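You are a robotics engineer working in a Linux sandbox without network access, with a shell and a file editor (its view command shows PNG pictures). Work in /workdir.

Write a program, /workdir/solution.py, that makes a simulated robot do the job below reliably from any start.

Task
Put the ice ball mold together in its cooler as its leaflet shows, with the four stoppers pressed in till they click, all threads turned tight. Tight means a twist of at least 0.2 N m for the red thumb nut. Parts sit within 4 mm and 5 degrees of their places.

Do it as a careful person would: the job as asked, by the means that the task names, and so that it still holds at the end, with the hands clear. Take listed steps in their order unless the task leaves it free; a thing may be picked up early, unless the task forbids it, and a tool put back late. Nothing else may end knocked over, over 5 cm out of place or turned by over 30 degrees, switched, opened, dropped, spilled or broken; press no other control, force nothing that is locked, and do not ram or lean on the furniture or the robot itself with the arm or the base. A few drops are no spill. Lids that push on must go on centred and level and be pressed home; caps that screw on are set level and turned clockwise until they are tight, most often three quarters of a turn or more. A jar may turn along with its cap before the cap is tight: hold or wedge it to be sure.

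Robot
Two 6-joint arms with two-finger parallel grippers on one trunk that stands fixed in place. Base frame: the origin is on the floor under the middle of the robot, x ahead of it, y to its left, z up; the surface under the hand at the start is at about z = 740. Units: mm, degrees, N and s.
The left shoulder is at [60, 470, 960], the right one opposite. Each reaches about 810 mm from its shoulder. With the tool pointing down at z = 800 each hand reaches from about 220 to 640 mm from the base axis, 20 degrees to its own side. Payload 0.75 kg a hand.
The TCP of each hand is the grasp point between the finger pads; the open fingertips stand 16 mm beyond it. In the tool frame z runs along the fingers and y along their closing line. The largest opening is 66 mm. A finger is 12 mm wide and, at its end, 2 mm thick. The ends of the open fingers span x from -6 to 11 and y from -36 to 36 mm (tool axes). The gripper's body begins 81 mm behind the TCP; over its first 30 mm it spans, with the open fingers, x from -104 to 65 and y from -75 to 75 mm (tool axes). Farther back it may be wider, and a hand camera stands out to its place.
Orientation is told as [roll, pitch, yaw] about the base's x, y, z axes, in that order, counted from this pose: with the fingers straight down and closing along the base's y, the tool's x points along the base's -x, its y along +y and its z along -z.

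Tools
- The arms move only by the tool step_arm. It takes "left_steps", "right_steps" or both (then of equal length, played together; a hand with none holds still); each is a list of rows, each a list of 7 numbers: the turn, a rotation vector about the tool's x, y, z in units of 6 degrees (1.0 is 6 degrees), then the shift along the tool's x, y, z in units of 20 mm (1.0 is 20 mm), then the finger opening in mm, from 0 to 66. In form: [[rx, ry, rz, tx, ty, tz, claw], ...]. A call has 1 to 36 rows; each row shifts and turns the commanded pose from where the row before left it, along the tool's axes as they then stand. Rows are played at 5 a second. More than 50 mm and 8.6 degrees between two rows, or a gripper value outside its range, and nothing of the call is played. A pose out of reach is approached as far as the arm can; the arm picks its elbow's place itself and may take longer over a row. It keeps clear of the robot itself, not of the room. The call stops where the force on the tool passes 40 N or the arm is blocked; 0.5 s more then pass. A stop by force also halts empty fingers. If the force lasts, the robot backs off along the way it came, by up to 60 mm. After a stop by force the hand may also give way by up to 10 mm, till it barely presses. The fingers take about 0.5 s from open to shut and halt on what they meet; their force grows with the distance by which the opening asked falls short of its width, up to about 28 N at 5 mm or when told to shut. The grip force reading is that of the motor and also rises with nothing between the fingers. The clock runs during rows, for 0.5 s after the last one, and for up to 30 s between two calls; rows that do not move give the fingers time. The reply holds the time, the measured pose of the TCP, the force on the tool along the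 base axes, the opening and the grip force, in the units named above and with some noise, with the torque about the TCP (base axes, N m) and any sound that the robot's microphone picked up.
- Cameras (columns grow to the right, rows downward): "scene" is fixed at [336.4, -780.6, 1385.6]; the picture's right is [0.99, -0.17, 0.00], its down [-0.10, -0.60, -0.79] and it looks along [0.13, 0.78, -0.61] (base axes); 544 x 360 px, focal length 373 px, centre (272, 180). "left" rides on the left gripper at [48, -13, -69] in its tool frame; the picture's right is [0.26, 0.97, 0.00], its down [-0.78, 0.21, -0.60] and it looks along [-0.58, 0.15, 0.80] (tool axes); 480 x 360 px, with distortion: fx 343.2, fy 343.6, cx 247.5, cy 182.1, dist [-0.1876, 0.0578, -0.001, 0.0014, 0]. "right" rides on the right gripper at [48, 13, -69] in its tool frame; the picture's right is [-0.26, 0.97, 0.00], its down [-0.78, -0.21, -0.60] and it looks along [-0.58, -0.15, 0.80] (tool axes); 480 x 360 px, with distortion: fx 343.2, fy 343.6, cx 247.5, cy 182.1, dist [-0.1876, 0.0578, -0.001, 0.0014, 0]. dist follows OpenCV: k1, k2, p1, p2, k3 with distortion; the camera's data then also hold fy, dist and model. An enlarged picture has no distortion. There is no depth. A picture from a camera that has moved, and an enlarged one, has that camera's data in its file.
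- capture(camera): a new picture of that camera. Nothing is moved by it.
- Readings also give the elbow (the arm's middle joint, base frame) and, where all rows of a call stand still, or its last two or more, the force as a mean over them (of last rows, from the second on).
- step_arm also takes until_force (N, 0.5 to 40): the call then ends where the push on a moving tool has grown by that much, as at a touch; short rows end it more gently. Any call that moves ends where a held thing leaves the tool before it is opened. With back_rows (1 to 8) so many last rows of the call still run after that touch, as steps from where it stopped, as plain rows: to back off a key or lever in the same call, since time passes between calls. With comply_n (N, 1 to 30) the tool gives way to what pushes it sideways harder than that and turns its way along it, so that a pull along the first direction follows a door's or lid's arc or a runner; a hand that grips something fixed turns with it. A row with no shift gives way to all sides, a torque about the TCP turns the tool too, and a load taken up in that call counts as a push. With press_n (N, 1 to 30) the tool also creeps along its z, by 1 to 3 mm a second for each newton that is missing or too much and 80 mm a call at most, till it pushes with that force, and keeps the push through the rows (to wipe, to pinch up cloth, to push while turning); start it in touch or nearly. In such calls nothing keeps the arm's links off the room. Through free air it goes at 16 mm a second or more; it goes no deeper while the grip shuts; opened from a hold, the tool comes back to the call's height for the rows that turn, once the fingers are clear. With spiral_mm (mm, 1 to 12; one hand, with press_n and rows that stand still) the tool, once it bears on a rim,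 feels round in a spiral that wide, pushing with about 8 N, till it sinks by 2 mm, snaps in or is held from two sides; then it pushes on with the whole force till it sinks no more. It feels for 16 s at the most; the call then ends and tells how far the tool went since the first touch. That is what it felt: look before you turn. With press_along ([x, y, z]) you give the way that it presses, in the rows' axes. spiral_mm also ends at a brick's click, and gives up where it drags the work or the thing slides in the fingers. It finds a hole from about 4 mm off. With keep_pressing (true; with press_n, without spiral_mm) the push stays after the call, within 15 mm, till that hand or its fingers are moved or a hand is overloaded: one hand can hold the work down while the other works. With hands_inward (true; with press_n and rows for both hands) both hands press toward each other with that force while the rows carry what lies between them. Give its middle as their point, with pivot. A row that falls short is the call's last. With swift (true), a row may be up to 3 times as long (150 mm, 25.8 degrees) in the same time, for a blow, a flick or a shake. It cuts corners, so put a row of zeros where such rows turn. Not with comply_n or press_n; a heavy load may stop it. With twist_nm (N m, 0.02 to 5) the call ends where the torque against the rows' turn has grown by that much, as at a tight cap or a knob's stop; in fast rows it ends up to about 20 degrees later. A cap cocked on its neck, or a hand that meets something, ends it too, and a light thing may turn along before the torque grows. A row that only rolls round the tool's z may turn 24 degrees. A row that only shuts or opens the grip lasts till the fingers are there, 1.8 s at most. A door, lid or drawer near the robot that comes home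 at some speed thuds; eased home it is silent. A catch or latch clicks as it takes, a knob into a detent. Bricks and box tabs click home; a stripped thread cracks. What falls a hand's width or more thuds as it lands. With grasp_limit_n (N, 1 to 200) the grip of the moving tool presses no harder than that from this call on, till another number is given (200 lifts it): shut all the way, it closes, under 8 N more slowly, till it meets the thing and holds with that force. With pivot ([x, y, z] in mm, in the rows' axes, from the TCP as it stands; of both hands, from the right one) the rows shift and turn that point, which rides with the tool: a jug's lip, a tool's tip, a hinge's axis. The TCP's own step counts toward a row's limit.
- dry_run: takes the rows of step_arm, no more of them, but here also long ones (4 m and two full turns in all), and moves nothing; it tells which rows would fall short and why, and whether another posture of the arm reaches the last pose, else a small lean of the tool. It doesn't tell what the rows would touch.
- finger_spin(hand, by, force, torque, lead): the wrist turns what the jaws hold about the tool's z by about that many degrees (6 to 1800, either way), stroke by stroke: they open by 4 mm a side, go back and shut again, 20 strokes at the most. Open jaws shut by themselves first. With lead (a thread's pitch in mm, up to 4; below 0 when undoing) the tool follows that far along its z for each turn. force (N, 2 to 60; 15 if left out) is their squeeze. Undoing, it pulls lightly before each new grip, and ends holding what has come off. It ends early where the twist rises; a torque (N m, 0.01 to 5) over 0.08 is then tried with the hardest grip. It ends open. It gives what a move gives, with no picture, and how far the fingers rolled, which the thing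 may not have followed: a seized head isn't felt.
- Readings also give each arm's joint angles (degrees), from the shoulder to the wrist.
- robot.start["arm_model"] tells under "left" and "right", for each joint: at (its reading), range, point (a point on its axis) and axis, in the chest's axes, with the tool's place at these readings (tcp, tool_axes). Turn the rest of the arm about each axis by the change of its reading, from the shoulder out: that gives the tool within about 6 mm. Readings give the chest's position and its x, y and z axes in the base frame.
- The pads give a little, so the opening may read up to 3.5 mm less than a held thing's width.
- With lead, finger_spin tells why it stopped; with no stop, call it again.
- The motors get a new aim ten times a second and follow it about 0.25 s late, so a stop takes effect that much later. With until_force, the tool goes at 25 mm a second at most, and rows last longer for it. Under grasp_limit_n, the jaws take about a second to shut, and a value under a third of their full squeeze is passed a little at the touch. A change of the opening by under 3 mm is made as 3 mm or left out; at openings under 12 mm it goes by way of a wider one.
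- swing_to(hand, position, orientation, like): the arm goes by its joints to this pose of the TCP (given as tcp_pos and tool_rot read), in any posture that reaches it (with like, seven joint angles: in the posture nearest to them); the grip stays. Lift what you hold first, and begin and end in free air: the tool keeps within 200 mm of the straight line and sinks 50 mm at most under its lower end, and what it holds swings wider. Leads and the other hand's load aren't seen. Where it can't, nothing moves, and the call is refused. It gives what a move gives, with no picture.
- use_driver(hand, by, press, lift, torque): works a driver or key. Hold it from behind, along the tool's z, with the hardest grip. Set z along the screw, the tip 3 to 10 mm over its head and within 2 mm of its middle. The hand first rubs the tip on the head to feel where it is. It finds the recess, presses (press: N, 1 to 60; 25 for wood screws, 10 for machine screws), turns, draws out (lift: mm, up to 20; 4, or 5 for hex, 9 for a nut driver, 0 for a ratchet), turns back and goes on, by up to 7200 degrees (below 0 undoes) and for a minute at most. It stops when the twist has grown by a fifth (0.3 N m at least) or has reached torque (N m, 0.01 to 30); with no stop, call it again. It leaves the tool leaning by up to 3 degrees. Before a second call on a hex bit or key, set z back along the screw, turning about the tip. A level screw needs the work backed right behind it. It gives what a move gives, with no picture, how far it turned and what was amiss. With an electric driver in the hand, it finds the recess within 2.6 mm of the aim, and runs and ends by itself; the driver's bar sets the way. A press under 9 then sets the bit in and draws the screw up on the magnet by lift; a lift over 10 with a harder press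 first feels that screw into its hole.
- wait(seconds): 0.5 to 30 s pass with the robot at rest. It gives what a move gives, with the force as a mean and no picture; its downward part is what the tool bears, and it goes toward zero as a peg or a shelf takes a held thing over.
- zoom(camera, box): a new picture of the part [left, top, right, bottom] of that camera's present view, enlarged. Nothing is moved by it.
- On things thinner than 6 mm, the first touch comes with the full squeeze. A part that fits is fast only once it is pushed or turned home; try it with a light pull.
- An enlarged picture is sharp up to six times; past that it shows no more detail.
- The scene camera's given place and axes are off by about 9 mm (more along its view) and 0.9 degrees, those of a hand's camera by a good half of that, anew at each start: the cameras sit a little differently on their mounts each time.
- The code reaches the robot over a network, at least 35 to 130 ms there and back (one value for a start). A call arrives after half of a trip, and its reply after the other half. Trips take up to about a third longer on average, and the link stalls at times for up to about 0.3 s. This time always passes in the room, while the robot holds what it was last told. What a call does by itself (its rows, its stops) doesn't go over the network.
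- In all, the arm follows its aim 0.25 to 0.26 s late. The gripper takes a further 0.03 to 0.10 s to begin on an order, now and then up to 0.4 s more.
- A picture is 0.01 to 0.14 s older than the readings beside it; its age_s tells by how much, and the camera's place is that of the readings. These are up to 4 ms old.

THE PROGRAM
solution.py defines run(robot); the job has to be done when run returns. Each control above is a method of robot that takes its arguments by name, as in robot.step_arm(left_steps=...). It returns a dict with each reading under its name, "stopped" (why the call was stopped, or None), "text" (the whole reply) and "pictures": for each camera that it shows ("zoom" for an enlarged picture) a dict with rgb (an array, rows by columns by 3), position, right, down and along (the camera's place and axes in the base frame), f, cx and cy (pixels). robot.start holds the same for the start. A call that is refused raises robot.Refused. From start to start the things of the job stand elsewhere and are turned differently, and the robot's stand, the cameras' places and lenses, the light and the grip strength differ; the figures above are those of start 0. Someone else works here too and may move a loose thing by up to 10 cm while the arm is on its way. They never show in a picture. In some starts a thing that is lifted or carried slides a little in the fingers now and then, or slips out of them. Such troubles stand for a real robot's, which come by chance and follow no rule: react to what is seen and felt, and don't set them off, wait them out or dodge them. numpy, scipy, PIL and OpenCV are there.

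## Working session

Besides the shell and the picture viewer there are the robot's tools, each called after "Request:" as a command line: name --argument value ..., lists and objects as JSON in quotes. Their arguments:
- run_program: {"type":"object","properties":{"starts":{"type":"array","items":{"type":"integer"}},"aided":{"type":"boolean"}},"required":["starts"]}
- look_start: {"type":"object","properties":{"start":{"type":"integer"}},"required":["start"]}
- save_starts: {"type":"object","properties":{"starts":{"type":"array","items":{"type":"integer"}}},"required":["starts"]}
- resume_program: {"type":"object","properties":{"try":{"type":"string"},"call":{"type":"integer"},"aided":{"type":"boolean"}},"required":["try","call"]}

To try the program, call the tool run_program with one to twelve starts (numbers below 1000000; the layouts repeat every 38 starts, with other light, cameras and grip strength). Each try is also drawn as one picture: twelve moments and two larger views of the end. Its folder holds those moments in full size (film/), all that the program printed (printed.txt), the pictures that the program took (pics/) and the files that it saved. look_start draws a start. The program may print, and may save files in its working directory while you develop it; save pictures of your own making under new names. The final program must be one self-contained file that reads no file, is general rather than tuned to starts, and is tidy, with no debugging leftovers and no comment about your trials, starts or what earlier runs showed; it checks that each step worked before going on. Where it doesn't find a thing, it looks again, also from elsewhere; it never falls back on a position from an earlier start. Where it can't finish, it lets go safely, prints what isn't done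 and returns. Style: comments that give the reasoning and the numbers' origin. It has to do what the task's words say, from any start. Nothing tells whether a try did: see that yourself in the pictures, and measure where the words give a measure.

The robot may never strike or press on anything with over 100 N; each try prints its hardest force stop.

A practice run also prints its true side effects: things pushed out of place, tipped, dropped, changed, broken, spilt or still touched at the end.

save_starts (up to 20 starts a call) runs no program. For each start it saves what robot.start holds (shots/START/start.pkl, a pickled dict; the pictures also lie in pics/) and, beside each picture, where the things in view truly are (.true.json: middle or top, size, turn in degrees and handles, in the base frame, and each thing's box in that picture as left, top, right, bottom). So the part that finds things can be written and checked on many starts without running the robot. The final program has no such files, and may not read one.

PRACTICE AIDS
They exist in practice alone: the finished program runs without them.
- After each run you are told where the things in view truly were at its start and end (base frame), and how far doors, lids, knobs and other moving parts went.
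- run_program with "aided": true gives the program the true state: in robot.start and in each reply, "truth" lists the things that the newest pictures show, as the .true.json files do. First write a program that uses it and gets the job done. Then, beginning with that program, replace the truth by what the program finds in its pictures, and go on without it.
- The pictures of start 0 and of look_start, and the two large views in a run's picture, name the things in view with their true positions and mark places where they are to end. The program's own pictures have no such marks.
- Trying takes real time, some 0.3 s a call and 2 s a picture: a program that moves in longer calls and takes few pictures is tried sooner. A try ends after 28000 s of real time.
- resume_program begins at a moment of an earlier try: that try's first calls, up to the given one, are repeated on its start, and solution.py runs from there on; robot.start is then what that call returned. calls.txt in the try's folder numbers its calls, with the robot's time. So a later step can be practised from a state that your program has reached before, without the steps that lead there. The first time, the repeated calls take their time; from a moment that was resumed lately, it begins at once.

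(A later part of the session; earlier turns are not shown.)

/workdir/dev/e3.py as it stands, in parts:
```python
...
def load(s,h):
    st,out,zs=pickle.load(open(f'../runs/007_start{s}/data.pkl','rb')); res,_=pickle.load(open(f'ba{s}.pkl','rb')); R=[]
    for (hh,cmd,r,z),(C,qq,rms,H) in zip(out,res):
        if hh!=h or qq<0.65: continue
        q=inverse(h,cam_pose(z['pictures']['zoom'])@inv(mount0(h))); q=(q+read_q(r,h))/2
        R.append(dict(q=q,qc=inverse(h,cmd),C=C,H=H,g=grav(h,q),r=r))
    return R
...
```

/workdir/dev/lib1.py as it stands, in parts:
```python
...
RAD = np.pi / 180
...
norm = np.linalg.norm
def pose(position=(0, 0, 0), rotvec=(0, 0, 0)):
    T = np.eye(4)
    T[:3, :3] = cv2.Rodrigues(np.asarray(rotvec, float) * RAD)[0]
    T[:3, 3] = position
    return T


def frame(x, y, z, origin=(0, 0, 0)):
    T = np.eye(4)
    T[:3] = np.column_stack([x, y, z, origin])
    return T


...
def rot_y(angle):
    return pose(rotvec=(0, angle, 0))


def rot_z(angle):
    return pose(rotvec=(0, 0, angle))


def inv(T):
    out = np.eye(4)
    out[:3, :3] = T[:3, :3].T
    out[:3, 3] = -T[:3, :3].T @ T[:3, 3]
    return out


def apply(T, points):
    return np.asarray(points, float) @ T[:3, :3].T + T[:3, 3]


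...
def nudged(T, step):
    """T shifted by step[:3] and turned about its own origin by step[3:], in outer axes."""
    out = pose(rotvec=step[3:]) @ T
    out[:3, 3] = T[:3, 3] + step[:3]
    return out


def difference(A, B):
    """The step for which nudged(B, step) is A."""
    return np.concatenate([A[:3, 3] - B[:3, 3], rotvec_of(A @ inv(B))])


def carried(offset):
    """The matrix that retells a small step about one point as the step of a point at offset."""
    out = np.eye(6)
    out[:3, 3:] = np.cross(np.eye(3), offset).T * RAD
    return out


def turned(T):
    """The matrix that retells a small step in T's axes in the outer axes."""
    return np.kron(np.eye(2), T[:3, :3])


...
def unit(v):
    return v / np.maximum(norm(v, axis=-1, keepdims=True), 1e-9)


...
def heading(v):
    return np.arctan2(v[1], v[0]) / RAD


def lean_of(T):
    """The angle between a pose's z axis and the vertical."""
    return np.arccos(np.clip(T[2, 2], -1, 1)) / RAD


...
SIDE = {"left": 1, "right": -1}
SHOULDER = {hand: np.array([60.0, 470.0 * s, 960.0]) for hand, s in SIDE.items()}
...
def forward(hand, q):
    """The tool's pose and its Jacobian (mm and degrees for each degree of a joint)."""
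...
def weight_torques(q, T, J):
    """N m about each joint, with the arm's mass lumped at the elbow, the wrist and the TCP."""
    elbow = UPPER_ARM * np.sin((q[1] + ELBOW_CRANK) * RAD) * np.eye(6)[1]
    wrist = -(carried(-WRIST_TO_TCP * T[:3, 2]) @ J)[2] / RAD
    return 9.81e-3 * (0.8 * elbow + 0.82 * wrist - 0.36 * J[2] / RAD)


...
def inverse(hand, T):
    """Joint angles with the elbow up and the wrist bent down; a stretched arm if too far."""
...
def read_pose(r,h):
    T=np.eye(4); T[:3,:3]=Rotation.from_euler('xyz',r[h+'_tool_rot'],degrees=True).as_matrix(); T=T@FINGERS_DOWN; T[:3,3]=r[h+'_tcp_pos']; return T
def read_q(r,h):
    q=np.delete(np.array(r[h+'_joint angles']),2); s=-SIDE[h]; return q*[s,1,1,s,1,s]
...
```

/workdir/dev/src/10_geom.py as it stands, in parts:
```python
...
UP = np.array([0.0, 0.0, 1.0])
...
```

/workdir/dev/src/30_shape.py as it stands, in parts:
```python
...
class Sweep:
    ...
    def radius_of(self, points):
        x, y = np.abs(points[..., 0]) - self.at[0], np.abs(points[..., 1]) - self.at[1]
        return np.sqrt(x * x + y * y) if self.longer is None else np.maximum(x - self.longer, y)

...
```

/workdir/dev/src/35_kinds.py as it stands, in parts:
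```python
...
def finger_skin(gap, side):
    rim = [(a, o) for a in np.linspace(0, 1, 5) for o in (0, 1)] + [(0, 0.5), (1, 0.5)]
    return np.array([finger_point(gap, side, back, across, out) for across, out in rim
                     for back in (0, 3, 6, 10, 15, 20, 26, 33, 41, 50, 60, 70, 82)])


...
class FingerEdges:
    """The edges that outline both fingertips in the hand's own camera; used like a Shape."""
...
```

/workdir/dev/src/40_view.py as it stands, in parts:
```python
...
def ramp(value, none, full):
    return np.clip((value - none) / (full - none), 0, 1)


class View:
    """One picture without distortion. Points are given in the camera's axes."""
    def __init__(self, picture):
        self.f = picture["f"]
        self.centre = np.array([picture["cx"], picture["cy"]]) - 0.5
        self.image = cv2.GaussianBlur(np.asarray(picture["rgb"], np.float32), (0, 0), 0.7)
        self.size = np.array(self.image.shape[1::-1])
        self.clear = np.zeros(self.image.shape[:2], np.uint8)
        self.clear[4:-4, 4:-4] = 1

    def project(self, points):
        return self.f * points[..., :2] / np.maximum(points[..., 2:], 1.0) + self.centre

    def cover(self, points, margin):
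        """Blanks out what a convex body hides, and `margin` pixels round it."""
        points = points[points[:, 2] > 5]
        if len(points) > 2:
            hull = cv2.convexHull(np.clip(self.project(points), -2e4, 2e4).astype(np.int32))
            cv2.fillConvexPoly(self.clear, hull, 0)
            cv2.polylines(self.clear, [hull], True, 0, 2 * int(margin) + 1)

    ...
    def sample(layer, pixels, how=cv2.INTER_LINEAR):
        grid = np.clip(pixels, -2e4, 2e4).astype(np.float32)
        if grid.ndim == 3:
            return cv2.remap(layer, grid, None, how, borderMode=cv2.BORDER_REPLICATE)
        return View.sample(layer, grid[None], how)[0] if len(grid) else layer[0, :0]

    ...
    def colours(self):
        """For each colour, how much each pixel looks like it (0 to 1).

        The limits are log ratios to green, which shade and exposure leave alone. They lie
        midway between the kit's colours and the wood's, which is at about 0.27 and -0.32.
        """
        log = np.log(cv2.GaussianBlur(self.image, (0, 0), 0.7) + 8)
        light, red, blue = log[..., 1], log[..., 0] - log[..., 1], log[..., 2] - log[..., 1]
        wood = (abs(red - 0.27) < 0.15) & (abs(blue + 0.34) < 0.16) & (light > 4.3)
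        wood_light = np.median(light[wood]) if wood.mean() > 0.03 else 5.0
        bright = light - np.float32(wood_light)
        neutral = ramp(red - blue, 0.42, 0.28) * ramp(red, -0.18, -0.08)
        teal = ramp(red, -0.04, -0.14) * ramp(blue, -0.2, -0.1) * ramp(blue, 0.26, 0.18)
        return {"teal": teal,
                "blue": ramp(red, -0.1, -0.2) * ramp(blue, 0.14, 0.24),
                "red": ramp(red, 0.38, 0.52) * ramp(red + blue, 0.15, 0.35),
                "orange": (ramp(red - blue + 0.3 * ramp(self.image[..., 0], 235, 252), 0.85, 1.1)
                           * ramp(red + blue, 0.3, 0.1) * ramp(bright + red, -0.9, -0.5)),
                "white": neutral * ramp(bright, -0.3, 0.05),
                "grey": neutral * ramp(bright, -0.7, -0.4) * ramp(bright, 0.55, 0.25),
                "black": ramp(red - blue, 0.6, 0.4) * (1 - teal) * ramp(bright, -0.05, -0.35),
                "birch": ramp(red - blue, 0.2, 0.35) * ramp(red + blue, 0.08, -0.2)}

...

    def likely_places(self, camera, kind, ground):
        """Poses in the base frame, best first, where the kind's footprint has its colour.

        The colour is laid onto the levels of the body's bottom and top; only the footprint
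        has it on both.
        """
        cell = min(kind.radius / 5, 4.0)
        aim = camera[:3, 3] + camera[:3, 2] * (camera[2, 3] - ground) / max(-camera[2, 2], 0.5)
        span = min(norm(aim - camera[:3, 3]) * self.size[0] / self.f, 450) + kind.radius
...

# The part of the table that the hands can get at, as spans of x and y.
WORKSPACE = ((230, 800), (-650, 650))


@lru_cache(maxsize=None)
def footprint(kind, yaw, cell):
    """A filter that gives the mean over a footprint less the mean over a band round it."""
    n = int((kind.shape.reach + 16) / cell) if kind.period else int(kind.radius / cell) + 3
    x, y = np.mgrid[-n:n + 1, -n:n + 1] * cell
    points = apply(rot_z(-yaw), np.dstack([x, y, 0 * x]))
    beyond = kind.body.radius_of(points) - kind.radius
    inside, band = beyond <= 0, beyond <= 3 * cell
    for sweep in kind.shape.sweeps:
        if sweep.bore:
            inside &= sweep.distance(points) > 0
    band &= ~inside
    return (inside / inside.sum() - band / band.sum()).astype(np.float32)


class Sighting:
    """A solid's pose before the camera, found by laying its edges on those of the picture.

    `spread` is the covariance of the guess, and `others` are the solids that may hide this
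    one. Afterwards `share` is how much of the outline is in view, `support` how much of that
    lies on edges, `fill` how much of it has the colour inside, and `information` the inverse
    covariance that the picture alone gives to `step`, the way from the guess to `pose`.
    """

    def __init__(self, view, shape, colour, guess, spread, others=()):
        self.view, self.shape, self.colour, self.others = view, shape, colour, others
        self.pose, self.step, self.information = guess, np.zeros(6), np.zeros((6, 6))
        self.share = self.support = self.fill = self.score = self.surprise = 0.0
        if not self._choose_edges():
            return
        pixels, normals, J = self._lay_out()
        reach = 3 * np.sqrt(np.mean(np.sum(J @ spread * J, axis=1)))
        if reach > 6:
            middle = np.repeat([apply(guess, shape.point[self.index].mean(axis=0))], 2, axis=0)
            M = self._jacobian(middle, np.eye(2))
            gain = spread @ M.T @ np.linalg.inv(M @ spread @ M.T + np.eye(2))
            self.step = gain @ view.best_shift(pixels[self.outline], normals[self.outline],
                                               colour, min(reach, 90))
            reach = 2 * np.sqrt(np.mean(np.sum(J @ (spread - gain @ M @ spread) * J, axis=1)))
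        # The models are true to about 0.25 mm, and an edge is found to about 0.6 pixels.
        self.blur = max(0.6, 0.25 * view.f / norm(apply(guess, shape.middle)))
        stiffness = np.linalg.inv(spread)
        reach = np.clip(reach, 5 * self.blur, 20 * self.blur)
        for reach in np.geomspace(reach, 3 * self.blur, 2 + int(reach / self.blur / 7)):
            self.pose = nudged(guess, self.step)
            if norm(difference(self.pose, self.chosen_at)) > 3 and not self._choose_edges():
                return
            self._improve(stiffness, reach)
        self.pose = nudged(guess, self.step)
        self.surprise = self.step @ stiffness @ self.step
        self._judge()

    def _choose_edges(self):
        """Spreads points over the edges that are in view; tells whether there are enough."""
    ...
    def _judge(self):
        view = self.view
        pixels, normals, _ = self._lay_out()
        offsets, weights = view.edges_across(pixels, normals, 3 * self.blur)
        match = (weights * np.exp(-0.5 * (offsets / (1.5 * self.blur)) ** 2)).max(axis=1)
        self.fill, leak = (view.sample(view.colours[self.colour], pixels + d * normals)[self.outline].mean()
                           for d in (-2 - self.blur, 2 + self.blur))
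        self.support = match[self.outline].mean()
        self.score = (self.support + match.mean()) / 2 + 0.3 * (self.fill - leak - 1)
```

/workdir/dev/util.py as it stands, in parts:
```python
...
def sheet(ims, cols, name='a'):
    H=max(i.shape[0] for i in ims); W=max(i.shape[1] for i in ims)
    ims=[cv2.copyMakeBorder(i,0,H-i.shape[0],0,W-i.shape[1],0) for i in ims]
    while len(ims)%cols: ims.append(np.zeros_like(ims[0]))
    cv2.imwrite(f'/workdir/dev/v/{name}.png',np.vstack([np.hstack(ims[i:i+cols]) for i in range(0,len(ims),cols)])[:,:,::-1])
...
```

```bash
cd /workdir/dev; cat > src/50_world.py <<'E'
# ----------------------------------------------------------------------------
# What is where. The hands lie several degrees off their readings, while the
# parts fit to under a millimetre. So one Kalman filter estimates the arms'
# errors together with the poses of all things, and every picture feeds it.
# ----------------------------------------------------------------------------

# An arm's errors, as standard deviations in mm and degrees. Holding both stands' x and the
# left one's y at their given values pins the frame down.
ARM_ERRORS = np.array([[0, 7, 5, 0.5, 0.5, 1.5],          # the stand's pose
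                       [0, 1, 1, 3, 2, 2.5],              # the joints' zeros
                       [0, 0.06, 0.06, 0.5, 0.5, 0],      # bending for each N m of weight
                       [6, 3, 8, 0.7, 0.7, 0.5],          # the camera on its mount
                       [0.3, 0.3, 0.3, 0.08, 0.08, 0.08]])  # the rest, which changes with posture
MOUNT, REST = 3, 4


def nominal_mount(hand):
    s = SIDE[hand]
    along = unit(np.array([-0.5765, 0.153 * s, 0.8026]))
    down = unit(np.cross(along, (0.2563 * s, 0.9666, 0)))
    return frame(np.cross(down, along), down, along, (48.4, -12.3 * s, -70.0))


class Thing:
    """One part. `pose` is None until it is found, and in the tool's axes while it is held."""

    def __init__(self, kind, slot):
        self.kind, self.shape, self.slot = kind, kind.shape, slot
        self.pose = self.holder = None
        self.seated = self.seen = False
        self.misses = 0

    def __repr__(self):
        return self.kind.name


class World:
    """The estimates and their joint covariance. Methods that return a pose and a matrix give
    with the latter the pose's step for a change of the estimates."""

    def __init__(self):
        self.joints, self.gap = {}, {}
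        self.errors = {hand: np.zeros_like(ARM_ERRORS) for hand in SIDE}
        self.slots = dict(zip(SIDE, np.arange(2 * ARM_ERRORS.size).reshape(2, -1, 6)))
        kinds = [kind for kind, count in KIT.items() for _ in range(count)]
        self.things = [Thing(kind, 2 * ARM_ERRORS.size + 6 * k + np.arange(6))
                       for k, kind in enumerate(kinds)]
        self.cov = np.diag(np.r_[ARM_ERRORS.ravel(), ARM_ERRORS.ravel(), np.zeros(6 * len(kinds))] ** 2)
        self.cov[1, 1] = 0
        self.finger_fits = dict.fromkeys(SIDE, 0)

    def all(self, *kinds):
        return [thing for thing in self.things if thing.kind in kinds]

    def known(self):
        return [thing for thing in self.things if thing.pose is not None]

    def ground(self, point):
        on_board = any(board.pose is not None
                       and board.kind.body.radius_of(apply(inv(board.pose), point)) < board.kind.radius
                       for board in self.all(*BOARDS))
        return TABLE + BOARD * on_board

    # -- the model

    def tool_model(self, hand, q):
        stand, zeros, bending, _, rest = self.errors[hand]
        torques = weight_torques(q, *forward(hand, q))
        T, J = forward(hand, q + zeros + bending * torques)
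        T = nudged(nudged(pose(SHOULDER[hand]), stand) @ pose(-SHOULDER[hand]) @ T, rest)
        D = np.zeros((6, len(self.cov)))
        D[:, self.slots[hand].ravel()] = np.hstack(
            [carried(T[:3, 3] - SHOULDER[hand]), J, J * torques, np.zeros((6, 6)), np.eye(6)])
        return T, D

    def tool(self, hand):
        return self.tool_model(hand, self.joints[hand])[0]

    def joints_for(self, hand, T):
        """The joint readings at which the tool truly has this pose."""
        stand, zeros, bending, _, rest = self.errors[hand]
        T = pose(SHOULDER[hand]) @ inv(nudged(pose(SHOULDER[hand]), stand)) @ nudged(T, -rest)
        q = inverse(hand, T) - zeros
        return q - bending * weight_torques(q, *forward(hand, q))

    def mount(self, hand):
        return nudged(nominal_mount(hand), self.errors[hand][MOUNT])

    def _riding(self, hand, local, slot):
        T, D = self.tool_model(hand, self.joints[hand])
        D = carried(T[:3, :3] @ local[:3, 3]) @ D
        D[:, slot] = turned(T)
        return T @ local, D

    def camera_model(self, hand):
        return self._riding(hand, self.mount(hand), self.slots[hand][MOUNT])

    def thing_model(self, thing):
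        if thing.holder:
            return self._riding(thing.holder, thing.pose, thing.slot)
        return thing.pose, np.eye(6, len(self.cov), thing.slot[0])

    def where(self, thing):
        return self.thing_model(thing)[0] if thing.holder else thing.pose

    # -- what makes the estimates less sure

    def note(self, hand, q):
        """Takes new joint readings. The unexplained rest fades over some 15 degrees of travel."""
        travel = np.abs(q - self.joints.get(hand, q)).max()
        self.joints[hand] = q
        kept, slot = np.exp(-travel / 15 - 0.03 * (travel > 0.1)), self.slots[hand][REST]
        self.errors[hand][REST] *= kept
        self.cov[slot] *= kept
        self.cov[:, slot] *= kept
        self.cov[slot, slot] += (1 - kept ** 2) * ARM_ERRORS[REST] ** 2

    def put(self, thing, T, doubt, holder=None):
        """Forgets what was known of a thing's pose and assumes this one instead."""
        thing.pose, thing.holder, thing.misses = T, holder, 0
        self.cov[thing.slot] = self.cov[:, thing.slot] = 0
        self.cov[thing.slot, thing.slot] = np.square(doubt)

    def shake(self, things, doubt):
        """Allows that these things have moved as one, about the first of them."""
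        G = np.zeros((len(self.cov), 6))
        for thing in things:
            G[thing.slot] = carried(thing.pose[:3, 3] - things[0].pose[:3, 3]) * doubt
        self.cov += G @ G.T

    # -- what makes them surer

    def absorb(self, sighting, D, spread):
        """The Kalman update, in a form that allows for directions that a picture can't tell."""
        shared, H = self.cov @ D.T, sighting.information
        change = shared @ np.linalg.solve(spread, sighting.step)
        self.cov -= shared @ np.linalg.solve(np.eye(6) + H @ spread, H) @ shared.T
        self.cov = (self.cov + self.cov.T) / 2
        for hand, slots in self.slots.items():
            self.errors[hand] += change[slots]
        for thing in self.known():
            thing.pose = nudged(thing.pose, change[thing.slot])


class Glance:
    """Brings the world up to date with one picture of a hand's camera."""

    def __init__(self, world, hand, picture):
        self.world, self.hand, self.view = world, hand, View(picture)
        if world.finger_fits[hand] < 8 and world.gap[hand] > 55 and self.view.f < 400:
            self._find_fingers()
        self.camera, self.camera_D = world.camera_model(hand)
        for other in SIDE:
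            T, gap = inv(self.camera) @ world.tool(other), round(world.gap[other])
            margin = self.view.f * (0.012 if world.finger_fits[other] else 0.06)
            body = (RAIL,) if other == hand else HAND_BODY
            for skin in (finger_skin(gap, 1), finger_skin(gap, -1)) + body:
                self.view.cover(apply(T, skin), margin)
        for thing in world.things:
            thing.seen = False

    def _find_fingers(self):
        """Ties the camera to its fingertips. It is least sure along its own view."""
        world, fingers = self.world, FingerEdges(self.world.gap[self.hand])
        mount = world.mount(self.hand)
        D = np.zeros((6, len(world.cov)))
        D[:, world.slots[self.hand][MOUNT]] = -turned(inv(mount)) @ carried(-mount[:3, 3])
        spread = D @ world.cov @ D.T + np.diag([0.1, 0.1, 0.2, 0.2, 0.2, 0.1]) ** 2
        sighting = Sighting(self.view, fingers, "black", inv(mount), spread, first_reach=25)
        if sighting.support > 0.7 and sighting.share > 0.8 and sighting.surprise < 30:
            world.absorb(sighting, D, spread)
            world.finger_fits[self.hand] += 1

    def _sight(self, thing, within=np.inf):
        """Fits a thing near its estimate; returns what World.absorb takes."""
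        world, back = self.world, inv(self.camera)
        T, D = world.thing_model(thing)
        D = turned(back) @ (D - carried(T[:3, 3] - self.camera[:3, 3]) @ self.camera_D)
        middle = apply(back @ T, thing.shape.middle)
        # An outline that is off all round, by the model or by glare, misleads about the
        # distance and the tilt: the more so, the smaller the thing.
        off = 0.1 + 0.2 * norm(middle) / self.view.f
        floor = np.diag([off] * 3 + [1.5 * off / thing.kind.radius / RAD] * 3) ** 2
        floor[:3, :3] += np.outer(middle, middle) * (off / thing.kind.radius) ** 2
        to_origin = carried((back @ T)[:3, 3] - middle)
        spread = D @ world.cov @ D.T + to_origin @ floor @ to_origin.T
        others = []
        for other in world.known():
            U = back @ world.where(other)
            centre = apply(U, other.shape.middle)
            if (other is not thing and other.kind not in BOARDS
                    and norm(np.cross(centre, unit(middle))) < other.shape.reach + thing.shape.reach):
                others.append((other.shape, inv(U)))
        return Sighting(self.view, thing.shape, thing.kind.colour, back @ T, spread, others, within), D, spread

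    def _accept(self, thing, found):
        self.world.absorb(*found)
        self.camera, self.camera_D = self.world.camera_model(self.hand)
        thing.seen, thing.misses = True, 0

    def in_frame(self, thing):
        middle = apply(inv(self.camera) @ self.world.where(thing), thing.shape.middle)
        edge = self.view.size / 2 + 1.3 * self.view.f * thing.shape.reach / max(middle[2], 1)
        return middle[2] > 0 and (abs(self.view.project(middle) - self.view.size / 2) < edge).all()

    def track(self, thing):
        """Refines a known thing. One that is well in view but not found there earns a miss."""
        found = self._sight(thing)
        sighting = found[0]
        if (sighting.support > 0.5 and sighting.fill > 0.3 and sighting.surprise < 25
                and sighting.share > (0.3 if sighting.searched else 0.08)):
            self._accept(thing, found)
        elif sighting.share > 0.35:
            thing.misses += 1 if sighting.fill > 0.3 else 3
        return thing.seen

    def track_all(self):
        """Large things go first: they fix the camera, so that no small one is taken for its twin."""
        for thing in sorted(self.world.known(), key=lambda t: (t.kind in BOARDS, -t.kind.radius)):
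            if thing.kind.colour and self.in_frame(thing):
                self.track(thing)
            if thing.misses >= 3 and not (thing.holder or thing.seated):
                thing.pose = None

    def _identify(self, thing, place):
        """Tries every way that a thing can lie at a place, and keeps the best if it is good."""
        kind, tries = thing.kind, []
        tilt = 0.1 if kind in BOARDS else 1.5 if kind.period else 7
        doubt = (30, 30, 0.3 if kind in BOARDS else 4, tilt, tilt, 15)
        for tip, height in kind.rests:
            for yaw in range(0, 360, 45) if tip == 90 else (0, 90) if kind in (PAN, CARRIER) else (0,):
                T = place @ rot_z(yaw) @ pose((-kind.shape.height * 0.6 * (tip == 90), 0, height)) @ rot_y(tip)
                self.world.put(thing, T, doubt)
                tries.append((T, self._sight(thing, within=4 + kind.radius / 6)))
        T, found = max(tries, key=lambda one: one[1][0].score)
        best = found[0]
        if best.support > 0.62 and best.fill > 0.55 and best.share > 0.45 and best.surprise < 25:
            self.world.put(thing, T, doubt)
            self._accept(thing, found)
        else:
            thing.pose = None

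    def search(self, *kinds):
        """Looks all over the picture for missing things of these kinds."""
        world = self.world
        for kind in kinds:
            missing = [thing for thing in world.all(kind) if thing.pose is None]
            level = TABLE if kind in BOARDS + (COOLER,) else TABLE + BOARD
            for place in self.view.likely_places(self.camera, kind, level) if missing else ():
                taken = any(norm((apply(world.where(other), other.shape.middle) - place[:3, 3])[:2])
                            < 0.7 * (other.kind.radius + kind.radius) for other in world.known()
                            if other.kind.colour and (other.kind in BOARDS) == (kind in BOARDS))
                if missing and not taken:
                    self._identify(missing[0], place)
                    missing = [thing for thing in missing if thing.pose is None]


E
python - <<'E'
s=open('src/40_view.py').read()
s=s.replace("guess, spread, others=()):","guess, spread, others=(), within=np.inf,\n                 first_reach=12):")
s=s.replace("self.surprise = 0.0\n","self.surprise = 0.0\n        self.searched = False\n")
s=s.replace("        if reach > 6:\n","        scale = view.f / norm(apply(guess, shape.middle))\n        if reach > max(6, 3 * scale):\n            self.searched = True\n")
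s=s.replace("min(reach, 90))","min(reach, 90, within * scale))")
s=s.replace("0.25 * view.f / norm(apply(guess, shape.middle)))","0.25 * scale)")
s=s.replace("20 * self.blur)","max(first_reach, 15 * self.blur))")
open('src/40_view.py','w').write(s)
E
cat > dbg.py <<'E'
import pickle, time, sys, os
np.set_printoptions(precision=2, suppress=True, linewidth=200)
def overlay(g,rgb,k=1):
    im=cv2.resize(np.ascontiguousarray(rgb),None,fx=k,fy=k,interpolation=cv2.INTER_CUBIC); w=g.world; back=inv(g.camera); K=[(t,back@w.where(t)) for t in w.known() if g.in_frame(t)]
    for t,T in K:
        s=Sighting.__new__(Sighting); s.view,s.shape,s.pose=g.view,t.shape,T; s.others=[(o.shape,inv(U)) for o,U in K if o is not t and o.kind not in BOARDS and norm(U[:3,3]-T[:3,3])<t.shape.reach+o.shape.reach+60]
        s._choose_edges(); U=g.view.project(apply(T,t.shape.point[s.index]))
        for u,o in zip(U,s.outline): cv2.circle(im,tuple(np.round((u+0.5)*k-0.5).astype(int).tolist()),0 if k<2 else 1,((0,255,0) if t.seen else (255,0,0)) if o else (255,0,255),-1)
    cs,_=cv2.findContours(cv2.resize(g.view.clear,None,fx=k,fy=k),cv2.RETR_LIST,cv2.CHAIN_APPROX_SIMPLE); cv2.drawContours(im,cs,-1,(255,255,0),1)
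    return im
E
cat > build.sh <<'E'
cd /workdir/dev; cat src/*.py dbg.py > lib.py
E
cat > t3.py <<'E'
from lib import *; from util import *
import lib1
s=int(sys.argv[1]); st,out,zs=pickle.load(open(f'../runs/007_start{s}/data.pkl','rb')); res,_=pickle.load(open(f'ba{s}.pkl','rb'))
w=World(); ims=[]; t0=time.process_time()
orig=Glance._sight; log=[]
def sg(self,t,within=np.inf):
    f=orig(self,t,within); log.append((t.kind.name,within,f[0].share,f[0].support,f[0].fill,f[0].surprise)); return f
Glance._sight=sg
for k in list(range(0,120,int(sys.argv[2]))):
    h,cmd,r,z=out[k]; p=z['pictures']['zoom']
    if res[k][1]<0.65: continue
    for hh in SIDE:
        q=lib1.read_q(r,hh); T,J=forward(hh,q); W=np.array([1/.1]*3+[1/.05]*3)**2
        w.note(hh,q+np.linalg.solve(J.T@(J*W[:,None])+np.eye(6)/0.03**2,J.T@(W*difference(lib1.read_pose(r,hh),T)))); w.gap[hh]=r[hh+'_finger_gap']
    log.clear(); g=Glance(w,h,p); g.track_all(); bad=['%s %.2f %.2f %.2f %.0f'%(l[0][-5:],*l[2:]) for l in log if l[2]>.3 and (l[3]<.5 or l[4]<.3 or l[5]>25)]; n=len(w.known()); g.search(*[k for k in KIT if k.colour])
    print(k,h[0],w.finger_fits[h],n,len(w.known()),difference(g.camera,res[k][0]),bad,round(time.process_time()-t0,1)); ims.append(overlay(g,p['rgb'])); t0=time.process_time()
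for t in w.known(): print(t,t.pose[:3,3],round(heading(t.pose[:,0]),1),round(lean_of(t.pose),1))
sheet(ims[::max(1,len(ims)//12)][:12],3)
E
export OMP_NUM_THREADS=1 OPENBLAS_NUM_THREADS=1; sh build.sh; python t3.py 0 5
```

```text
0 l 1 0 10 [ 0.92  4.86 -0.01 -0.66 -0.69  0.79] [] 2.3
5 l 2 10 13 [-1.44  5.29  1.05 -0.12 -0.16  0.32] [] 1.2
10 l 3 13 15 [-3.18  4.68  1.1   0.01 -0.33  0.58] [] 1.0
15 l 4 15 16 [-0.86  3.28  0.3   0.39 -0.21  0.21] [] 0.8
20 l 5 16 16 [-3.8   1.38  2.3   0.63 -0.41  0.19] ['opper 0.75 0.36 0.55 2'] 0.5
25 l 6 16 16 [-2.48  2.2   0.18  0.58 -0.3   0.18] ['opper 0.87 0.39 0.58 3'] 0.7
30 l 7 16 17 [-1.97  2.37 -0.27  0.35 -0.1   0.12] [] 0.7
35 l 8 16 17 [-2.49  0.47  2.99  0.53 -0.07  0.09] ['opper 0.70 0.46 0.80 2'] 0.6
40 l 8 17 17 [-3.48  1.61  2.57  0.49 -0.28  0.11] [] 0.5
45 l 8 17 17 [-2.08  2.12  0.32  0.64 -0.03  0.01] ['board 0.70 0.42 0.58 2'] 0.4
50 l 8 17 17 [-2.42  2.63  0.03  0.44 -0.25  0.14] ['board 0.76 0.46 0.63 12'] 0.5
55 l 8 16 16 [-2.09  1.04  1.07  0.62 -0.13  0.12] ['board 0.44 0.29 0.54 3'] 0.5
60 r 0 16 16 [ 0.68  4.32 -2.75  0.63 -0.22  0.49] [] 0.5
65 r 1 16 16 [-3.15  4.69 -1.26  0.33 -0.46  0.27] [] 0.6
70 r 2 16 17 [-1.33  5.01 -9.61  0.08 -0.76  0.1 ] [] 0.4
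75 r 3 17 17 [-3.32  5.08 -6.    0.34 -0.84  0.29] ['board 0.48 0.27 0.46 4'] 0.5
80 r 4 17 17 [-1.53  2.62 -6.53  0.72 -0.58  0.29] [] 0.6
85 r 5 17 17 [ 0.19  2.23 -8.31  0.73 -0.37  0.32] [] 0.5
90 r 6 17 17 [-1.01  4.04 -7.9   0.49 -0.54  0.24] ['board 0.57 0.42 0.72 9'] 0.2
95 r 7 16 16 [-2.56  2.76 -5.97  0.79 -0.6   0.27] ['board 0.56 0.30 0.50 2'] 0.4
100 r 8 16 16 [-1.28  2.18 -8.23  0.69 -0.65  0.19] [] 0.3
105 r 8 16 16 [-1.91  0.94 -7.81  1.04 -0.58  0.39] [] 0.5
110 r 8 16 17 [ -1.72   0.23 -11.33   0.84  -0.66   0.29] [] 0.6
115 r 8 17 17 [ -0.06   2.03 -10.28   0.67  -0.42   0.26] [] 0.5
cooler [448.35  35.25 736.81] -0.4 1.1
water pan [ 373.44 -152.14  740.79] 89.9 1.0
carrier [ 536.48 -155.36  745.61] 89.6 0.8
cup [355.71 398.48 749.53] -1.6 0.8
cup [354.13 331.37 748.6 ] -0.2 1.0
cup [352.39 264.18 747.5 ] -0.4 0.9
cup [352.42 175.82 746.28] -6.0 0.9
dome [432.67 262.05 747.88] 0.3 0.6
dome [430.96 195.17 746.81] -0.7 0.7
dome [434.38 329.15 748.95] 1.4 0.6
dome [436.03 396.22 749.9 ] -0.1 0.2
thumb nut [496.31 246.59 747.95] -1.2 1.0
thumb nut [586.65 226.54 740.97] 0.0 0.6
stopper [514.51 321.64 751.73] -0.0 1.4
stopper [526.62 387.38 742.64] 3.8 0.4
stopper [480.07 202.34 755.51] -38.6 88.0
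stopper [515.06 446.8  752.31] 170.6 90.7/workdir/dev/lib.py:568: RuntimeWarning: invalid value encountered in divide
  return (inside / inside.sum() - band / band.sum()).astype(np.float32)
```

View /workdir/dev/v/a.png

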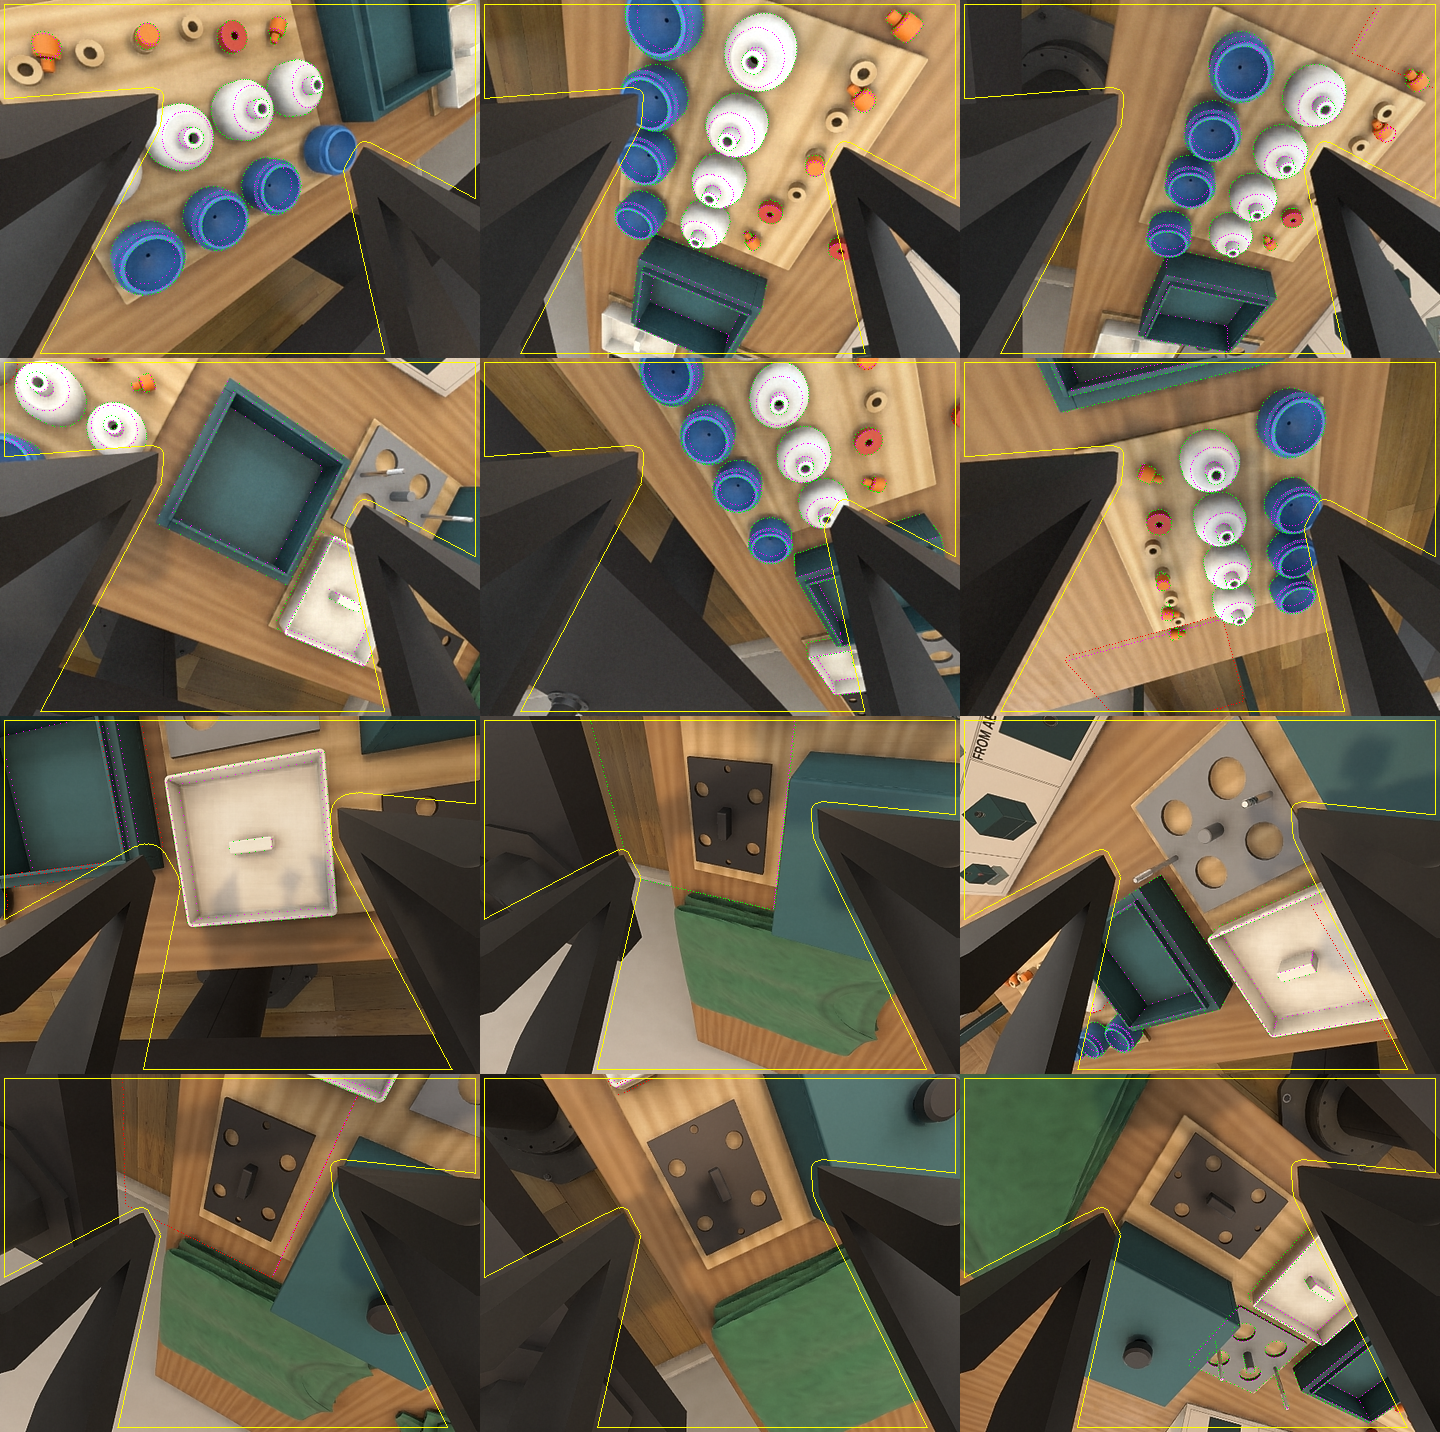

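```bash
cd /workdir/dev; sed -i 's/inside &= sweep.distance(points) > 0/inside \&= sweep.distance(points) < 0/' src/40_view.py; sh build.sh; cat > t.py <<'E'
from lib import *; from util import *
ims=[]
for s,ks in ((0,(0,10,80,110)),(1,(3,75)),(8,(7,100)),(34,(11,64))):
    st,out,zs=pickle.load(open(f'../runs/007_start{s}/data.pkl','rb'))
    for k in ks:
        p=out[k][3]['pictures']['zoom']; c=View(p).colours
        ims+=[cv2.resize(x,None,fx=.45,fy=.45,interpolation=cv2.INTER_AREA) for x in (p['rgb'],np.uint8(255*np.dstack([c['red'],c['orange'],c['teal']])),np.uint8(255*np.dstack([c['white'],c['grey'],c['black']])),np.uint8(255*np.dstack([c['birch']]*3)))]
sheet(ims,8)
E
python t.py
```

```text
(no output)
```

View /workdir/dev/v/a.png

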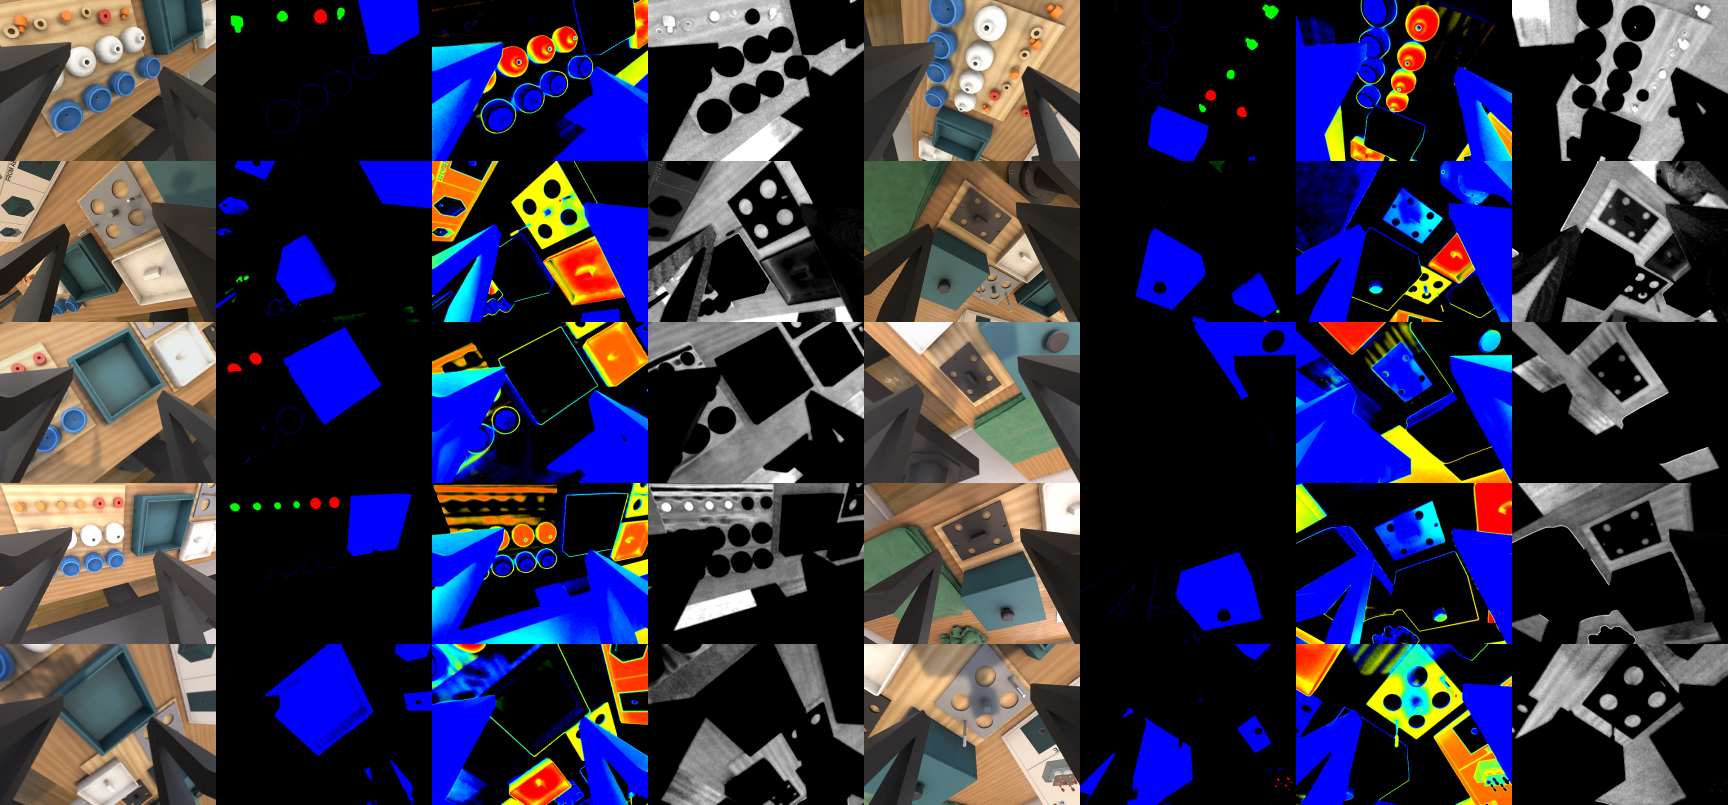

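```bash
cd /workdir/dev; cat > ed.py <<'E'
def sub(f,a,b):
    p='/workdir/dev/'+f; s=open(p).read(); assert s.count(a)==1,(s.count(a),a); open(p,'w').write(s.replace(a,b))
def span(f,a,b,new):
    p='/workdir/dev/'+f; s=open(p).read(); i=s.index(a); j=s.index(b,i+1) if b else len(s); open(p,'w').write(s[:i]+new+s[j:])
E
python - <<'E'
from ed import *
f='src/40_view.py'
span(f,'        wood = (abs(red','        teal = ramp','''        warm = red - blue
        wood = (abs(red - 0.27) < 0.2) & (abs(blue + 0.34) < 0.2) & (warm > 0.3) & (light > 4.3)
        enough = wood.mean() > 0.05
        bright = light - (np.median(light[wood]) if enough else 5.0)
        wood_warm = np.clip(np.median(warm[wood]), 0.48, 0.75) if enough else 0.7
        neutral = ramp(warm - wood_warm, -0.22, -0.34) * ramp(red, -0.2, -0.1)
''')
sub(f,'ramp(red - blue + 0.3 *','ramp(warm + 0.3 *')
sub(f,'ramp(red - blue, 0.6, 0.4) * (1 - teal)','ramp(warm, 0.6, 0.4) * ramp(red, -0.2, -0.1)')
sub(f,'ramp(red - blue, 0.2, 0.35) * ramp(red + blue, 0.08, -0.2)}','0.5 + wood * (ramp(bright - 2 * (red + blue + 0.08), -0.3, 0.3) - 0.5)}')
span(f,'    def likely_places','@lru_cache','''
# The part of the table that the hands can get at, as spans of x and y.
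WORKSPACE = ((230, 800), (-650, 650))


def likely_places(glances, kind, ground):
    """Poses, best first, where pictures show a kind's colour in the shape of its footprint.

    The colour is laid onto the levels of the body's bottom and top: only the footprint has it
    on both.
    """
    cell = min(kind.radius / 4, 4.0)
    xs, ys = (np.arange(low, high, cell) for low, high in WORKSPACE)
    heights = kind.body.profile[kind.body.profile[:, 0] == kind.radius, 1]
    layers = []
    for z in (heights.min(), heights.max()):
        total = count = np.float32(0)
        for glance in glances:
            view, back = glance.view, inv(glance.camera)
            pixels = view.project(apply(back, UP * (ground + z)) + xs[:, None, None] * back[:3, 0]
                                  + ys[:, None] * back[:3, 1])
            clear = view.sample(view.clear, pixels)
            total = total + clear * (view.sample(view.colours[kind.colour], pixels) - 0.5)
            count = count + clear
        layers.append(total / np.maximum(count, 1))
    carved = np.minimum(*layers)
    yaws = np.arange(0, 180 if kind.body.longer else 90, 3 if kind in BOARDS else 6) if kind.period else [0]
    scores = np.array([cv2.filter2D(carved, -1, footprint(kind, yaw, cell),
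                                    borderType=cv2.BORDER_CONSTANT) for yaw in yaws])
    best, places = scores.max(axis=0), []
    while best.max() > (0.12 if kind in BOARDS else 0.3) and len(places) < KIT[kind] + 2:
        i, j = np.unravel_index(best.argmax(), best.shape)
        places.append(pose((xs[i], ys[j], ground), UP * yaws[scores[:, i, j].argmax()]))
        cv2.circle(best, (int(j), int(i)), int(1.6 * kind.radius / cell), 0, -1)
    return places


''')
sub(f,"    band &= ~inside\n","    band &= ~inside\n    inside &= beyond > -40\n")
sub(f,"0.3 * (self.fill - leak - 1)","self.fill - leak")
sub(f,"        self.clear[4:-4, 4:-4] = 1\n","        self.clear[4:-4, 4:-4] = 1\n        self.clear[max(int(self.centre[1] + 0.44 * self.f), 0):] = 0   # the camera's own housing\n")
f='src/50_world.py'
sub(f,"self.view.likely_places(self.camera, kind, level)","likely_places([self], kind, level)")
s=open('t3.py').read()
s=s.replace("if k.colour])","if k.colour and k not in BOARDS]); gs.append(g)").replace("ims=[];","ims=[]; gs=[];")
s+='''
for k in BOARDS: print(k,[(p[:2,3],round(heading(p[:,0]))) for p in likely_places(gs,k,TABLE)])
'''
open('t3.py','w').write(s)
E
export OMP_NUM_THREADS=1 OPENBLAS_NUM_THREADS=1; sh build.sh; python t3.py 0 10 > /tmp/o0 & python t3.py 8 10 >/tmp/o8; wait; cat /tmp/o0 /tmp/o8
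python - <<'E'
import cv2,numpy as np
o=[]
for s in range(40):
  for h in('left','right'):
    im=cv2.imread(f'/workdir/shots/{s}/pics/000_{h}.png').astype(float); r=im[:,150:330].std(1).max(1)<4; n=0
    while n<200 and r[-1-n]: n+=1
    o.append(n)
print(o)
E
```

```text
0 l 1 0 11 [ 1.07  5.09  1.14 -0.94 -1.04  0.69] [] 2.2
10 l 2 11 13 [-1.93  5.38  0.96 -0.3  -0.67  0.38] [] 1.0
20 l 3 13 13 [-4.53  3.93  0.47 -0.14 -0.74  0.78] [] 0.6
30 l 4 13 16 [ 0.43  6.49  0.78 -0.16 -0.07  0.43] ['dome 0.67 0.40 0.91 4'] 0.7
40 l 5 16 16 [-2.75  5.68  1.87  0.08 -0.21  0.62] [] 0.4
50 l 6 16 16 [ 1.38  7.05  0.99  0.12 -0.13  0.7 ] ['dome 0.77 0.45 0.83 2'] 0.4
60 r 0 16 16 [ 3.13  6.5   0.41 -0.05 -0.12  0.46] [] 0.3
70 r 1 16 17 [ 0.4   4.89  2.06  0.95 -0.24  0.74] [] 0.3
80 r 2 17 17 [ 0.21  4.47  1.52  0.02 -0.31  0.33] [] 0.2
90 r 3 17 17 [0.53 5.59 0.08 0.25 0.18 0.42] [] 0.2
100 r 4 17 17 [ 0.19  4.38  1.81  0.15 -0.1   0.3 ] [] 0.1
110 r 5 17 17 [-0.07  2.77  0.34  0.07 -0.12  0.23] [] 0.2
cooler [447.03  32.6  741.07] -0.4 0.3
water pan [ 372.22 -154.45  747.45] 89.8 0.4
carrier [ 537.19 -155.6   748.96] 89.7 0.3
clamp plate [ 351.5  -345.01  748.65] 89.7 0.5
cup [354.74 395.89 750.49] -6.0 0.2
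cup [353.15 328.68 750.26] 1.5 0.1
cup [351.35 261.66 749.9 ] 4.9 0.2
cup [351.42 173.38 749.72] 2.3 0.3
dome [430.99 205.32 762.05] 118.4 90.2
dome [431.5  259.47 749.97] 0.9 0.4
dome [433.21 326.55 750.2 ] 1.6 0.2
dome [435.02 393.72 750.49] 0.6 0.1
thumb nut [495.19 244.2  749.91] 1.0 1.0
stopper [513.22 319.2  753.05] 0.2 2.1
stopper [528.16 385.01 743.25] -4.4 7.3
stopper [479.   199.98 757.9 ] -32.7 87.4
stopper [514.06 444.2  751.87] 171.2 90.3
small board [(array([438., 294.]), 90), (array([542.,  86.]), 96), (array([ 302., -346.]), 0)]
large board [(array([518., 346.]), 63), (array([510.,  26.]), 99)]
0 l 1 0 10 [ 1.53  1.4   4.81 -0.21 -0.03  2.78] [] 2.5
10 l 2 10 13 [-2.14  4.55  2.83 -0.38 -0.2   1.13] [] 1.0
20 l 3 13 15 [ 1.67  3.52  1.79 -0.23 -0.22  0.61] ['dome 0.76 0.46 0.80 5', 'dome 0.74 0.43 0.87 9'] 0.8
30 l 4 15 17 [ 1.7   3.62  1.55 -0.04 -0.28  0.64] [] 0.6
40 l 5 17 19 [-1.19  2.54  3.1   0.23 -0.22  0.59] [] 0.4
50 l 6 19 19 [ 0.4   3.09  1.77  0.06 -0.23  0.59] [] 0.2
60 r 1 19 19 [ 3.83  5.33  2.4  -0.29 -0.48  0.34] [] 0.2
70 r 2 19 19 [ 1.19  0.39  1.13 -0.17  0.03 -0.15] [] 0.1
80 r 3 19 19 [ 0.66  3.3   1.03 -0.07 -0.28  0.27] [] 0.1
90 r 4 19 19 [ 1.52  2.43  0.87  0.16 -0.21  0.07] [] 0.1
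100 r 5 19 19 [ 1.84  2.53  1.76 -0.02 -0.03  0.25] [] 0.1
110 r 6 19 19 [ 2.09  4.01  1.99 -0.32  0.06  0.01] [] 0.1
cooler [462.61 -62.25 741.05] -1.5 0.4
water pan [ 379.13 -253.97  748.18] 87.9 1.1
carrier [ 539.59 -272.95  749.52] 90.3 0.3
clamp plate [ 355.77 -464.07  749.09] 90.2 0.3
hood [ 528.54 -463.47  748.96] 90.3 0.2
cup [382.42 226.62 750.5 ] -0.2 0.3
cup [385.33 293.85 751.03] -4.8 0.1
cup [379.74 159.41 750.15] -4.1 0.1
cup [376.96  92.17 749.59] -3.9 0.1
dome [464.83 235.79 768.35] 77.5 109.8
dome [461.5  168.43 763.58] 88.4 96.2
dome [465.62  99.73 764.18] 53.3 99.6
dome [465.62 290.43 750.43] -0.5 0.6
thumb nut [538.67 125.16 750.02] -0.9 0.7
thumb nut [536.4   75.24 750.1 ] 0.1 1.3
stopper [541.54 172.04 752.46] 0.4 3.9
stopper [542.3  214.63 751.84] 0.6 1.9
stopper [544.73 257.24 753.13] 1.1 1.4
stopper [547.38 299.48 752.46] 0.6 3.9
small board [(array([466., 186.]), 90), (array([ 434., -454.]), 0), (array([ 794., -186.]), 84)]
large board [(array([ 462., -374.]), 90), (array([502., 138.]), 90)]
[0, 0, 0, 0, 0, 0, 0, 0, 0, 0, 0, 0, 0, 0, 0, 0, 0, 0, 0, 0, 0, 0, 0, 0, 0, 0, 0, 0, 0, 0, 0, 0, 0, 0, 15, 0, 0, 0, 0, 0, 0, 0, 0, 0, 0, 0, 0, 0, 0, 0, 0, 0, 0, 0, 0, 0, 0, 0, 0, 0, 0, 0, 0, 0, 0, 0, 0, 0, 0, 0, 0, 0, 0, 0, 0, 0, 0, 0, 0, 0]
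```

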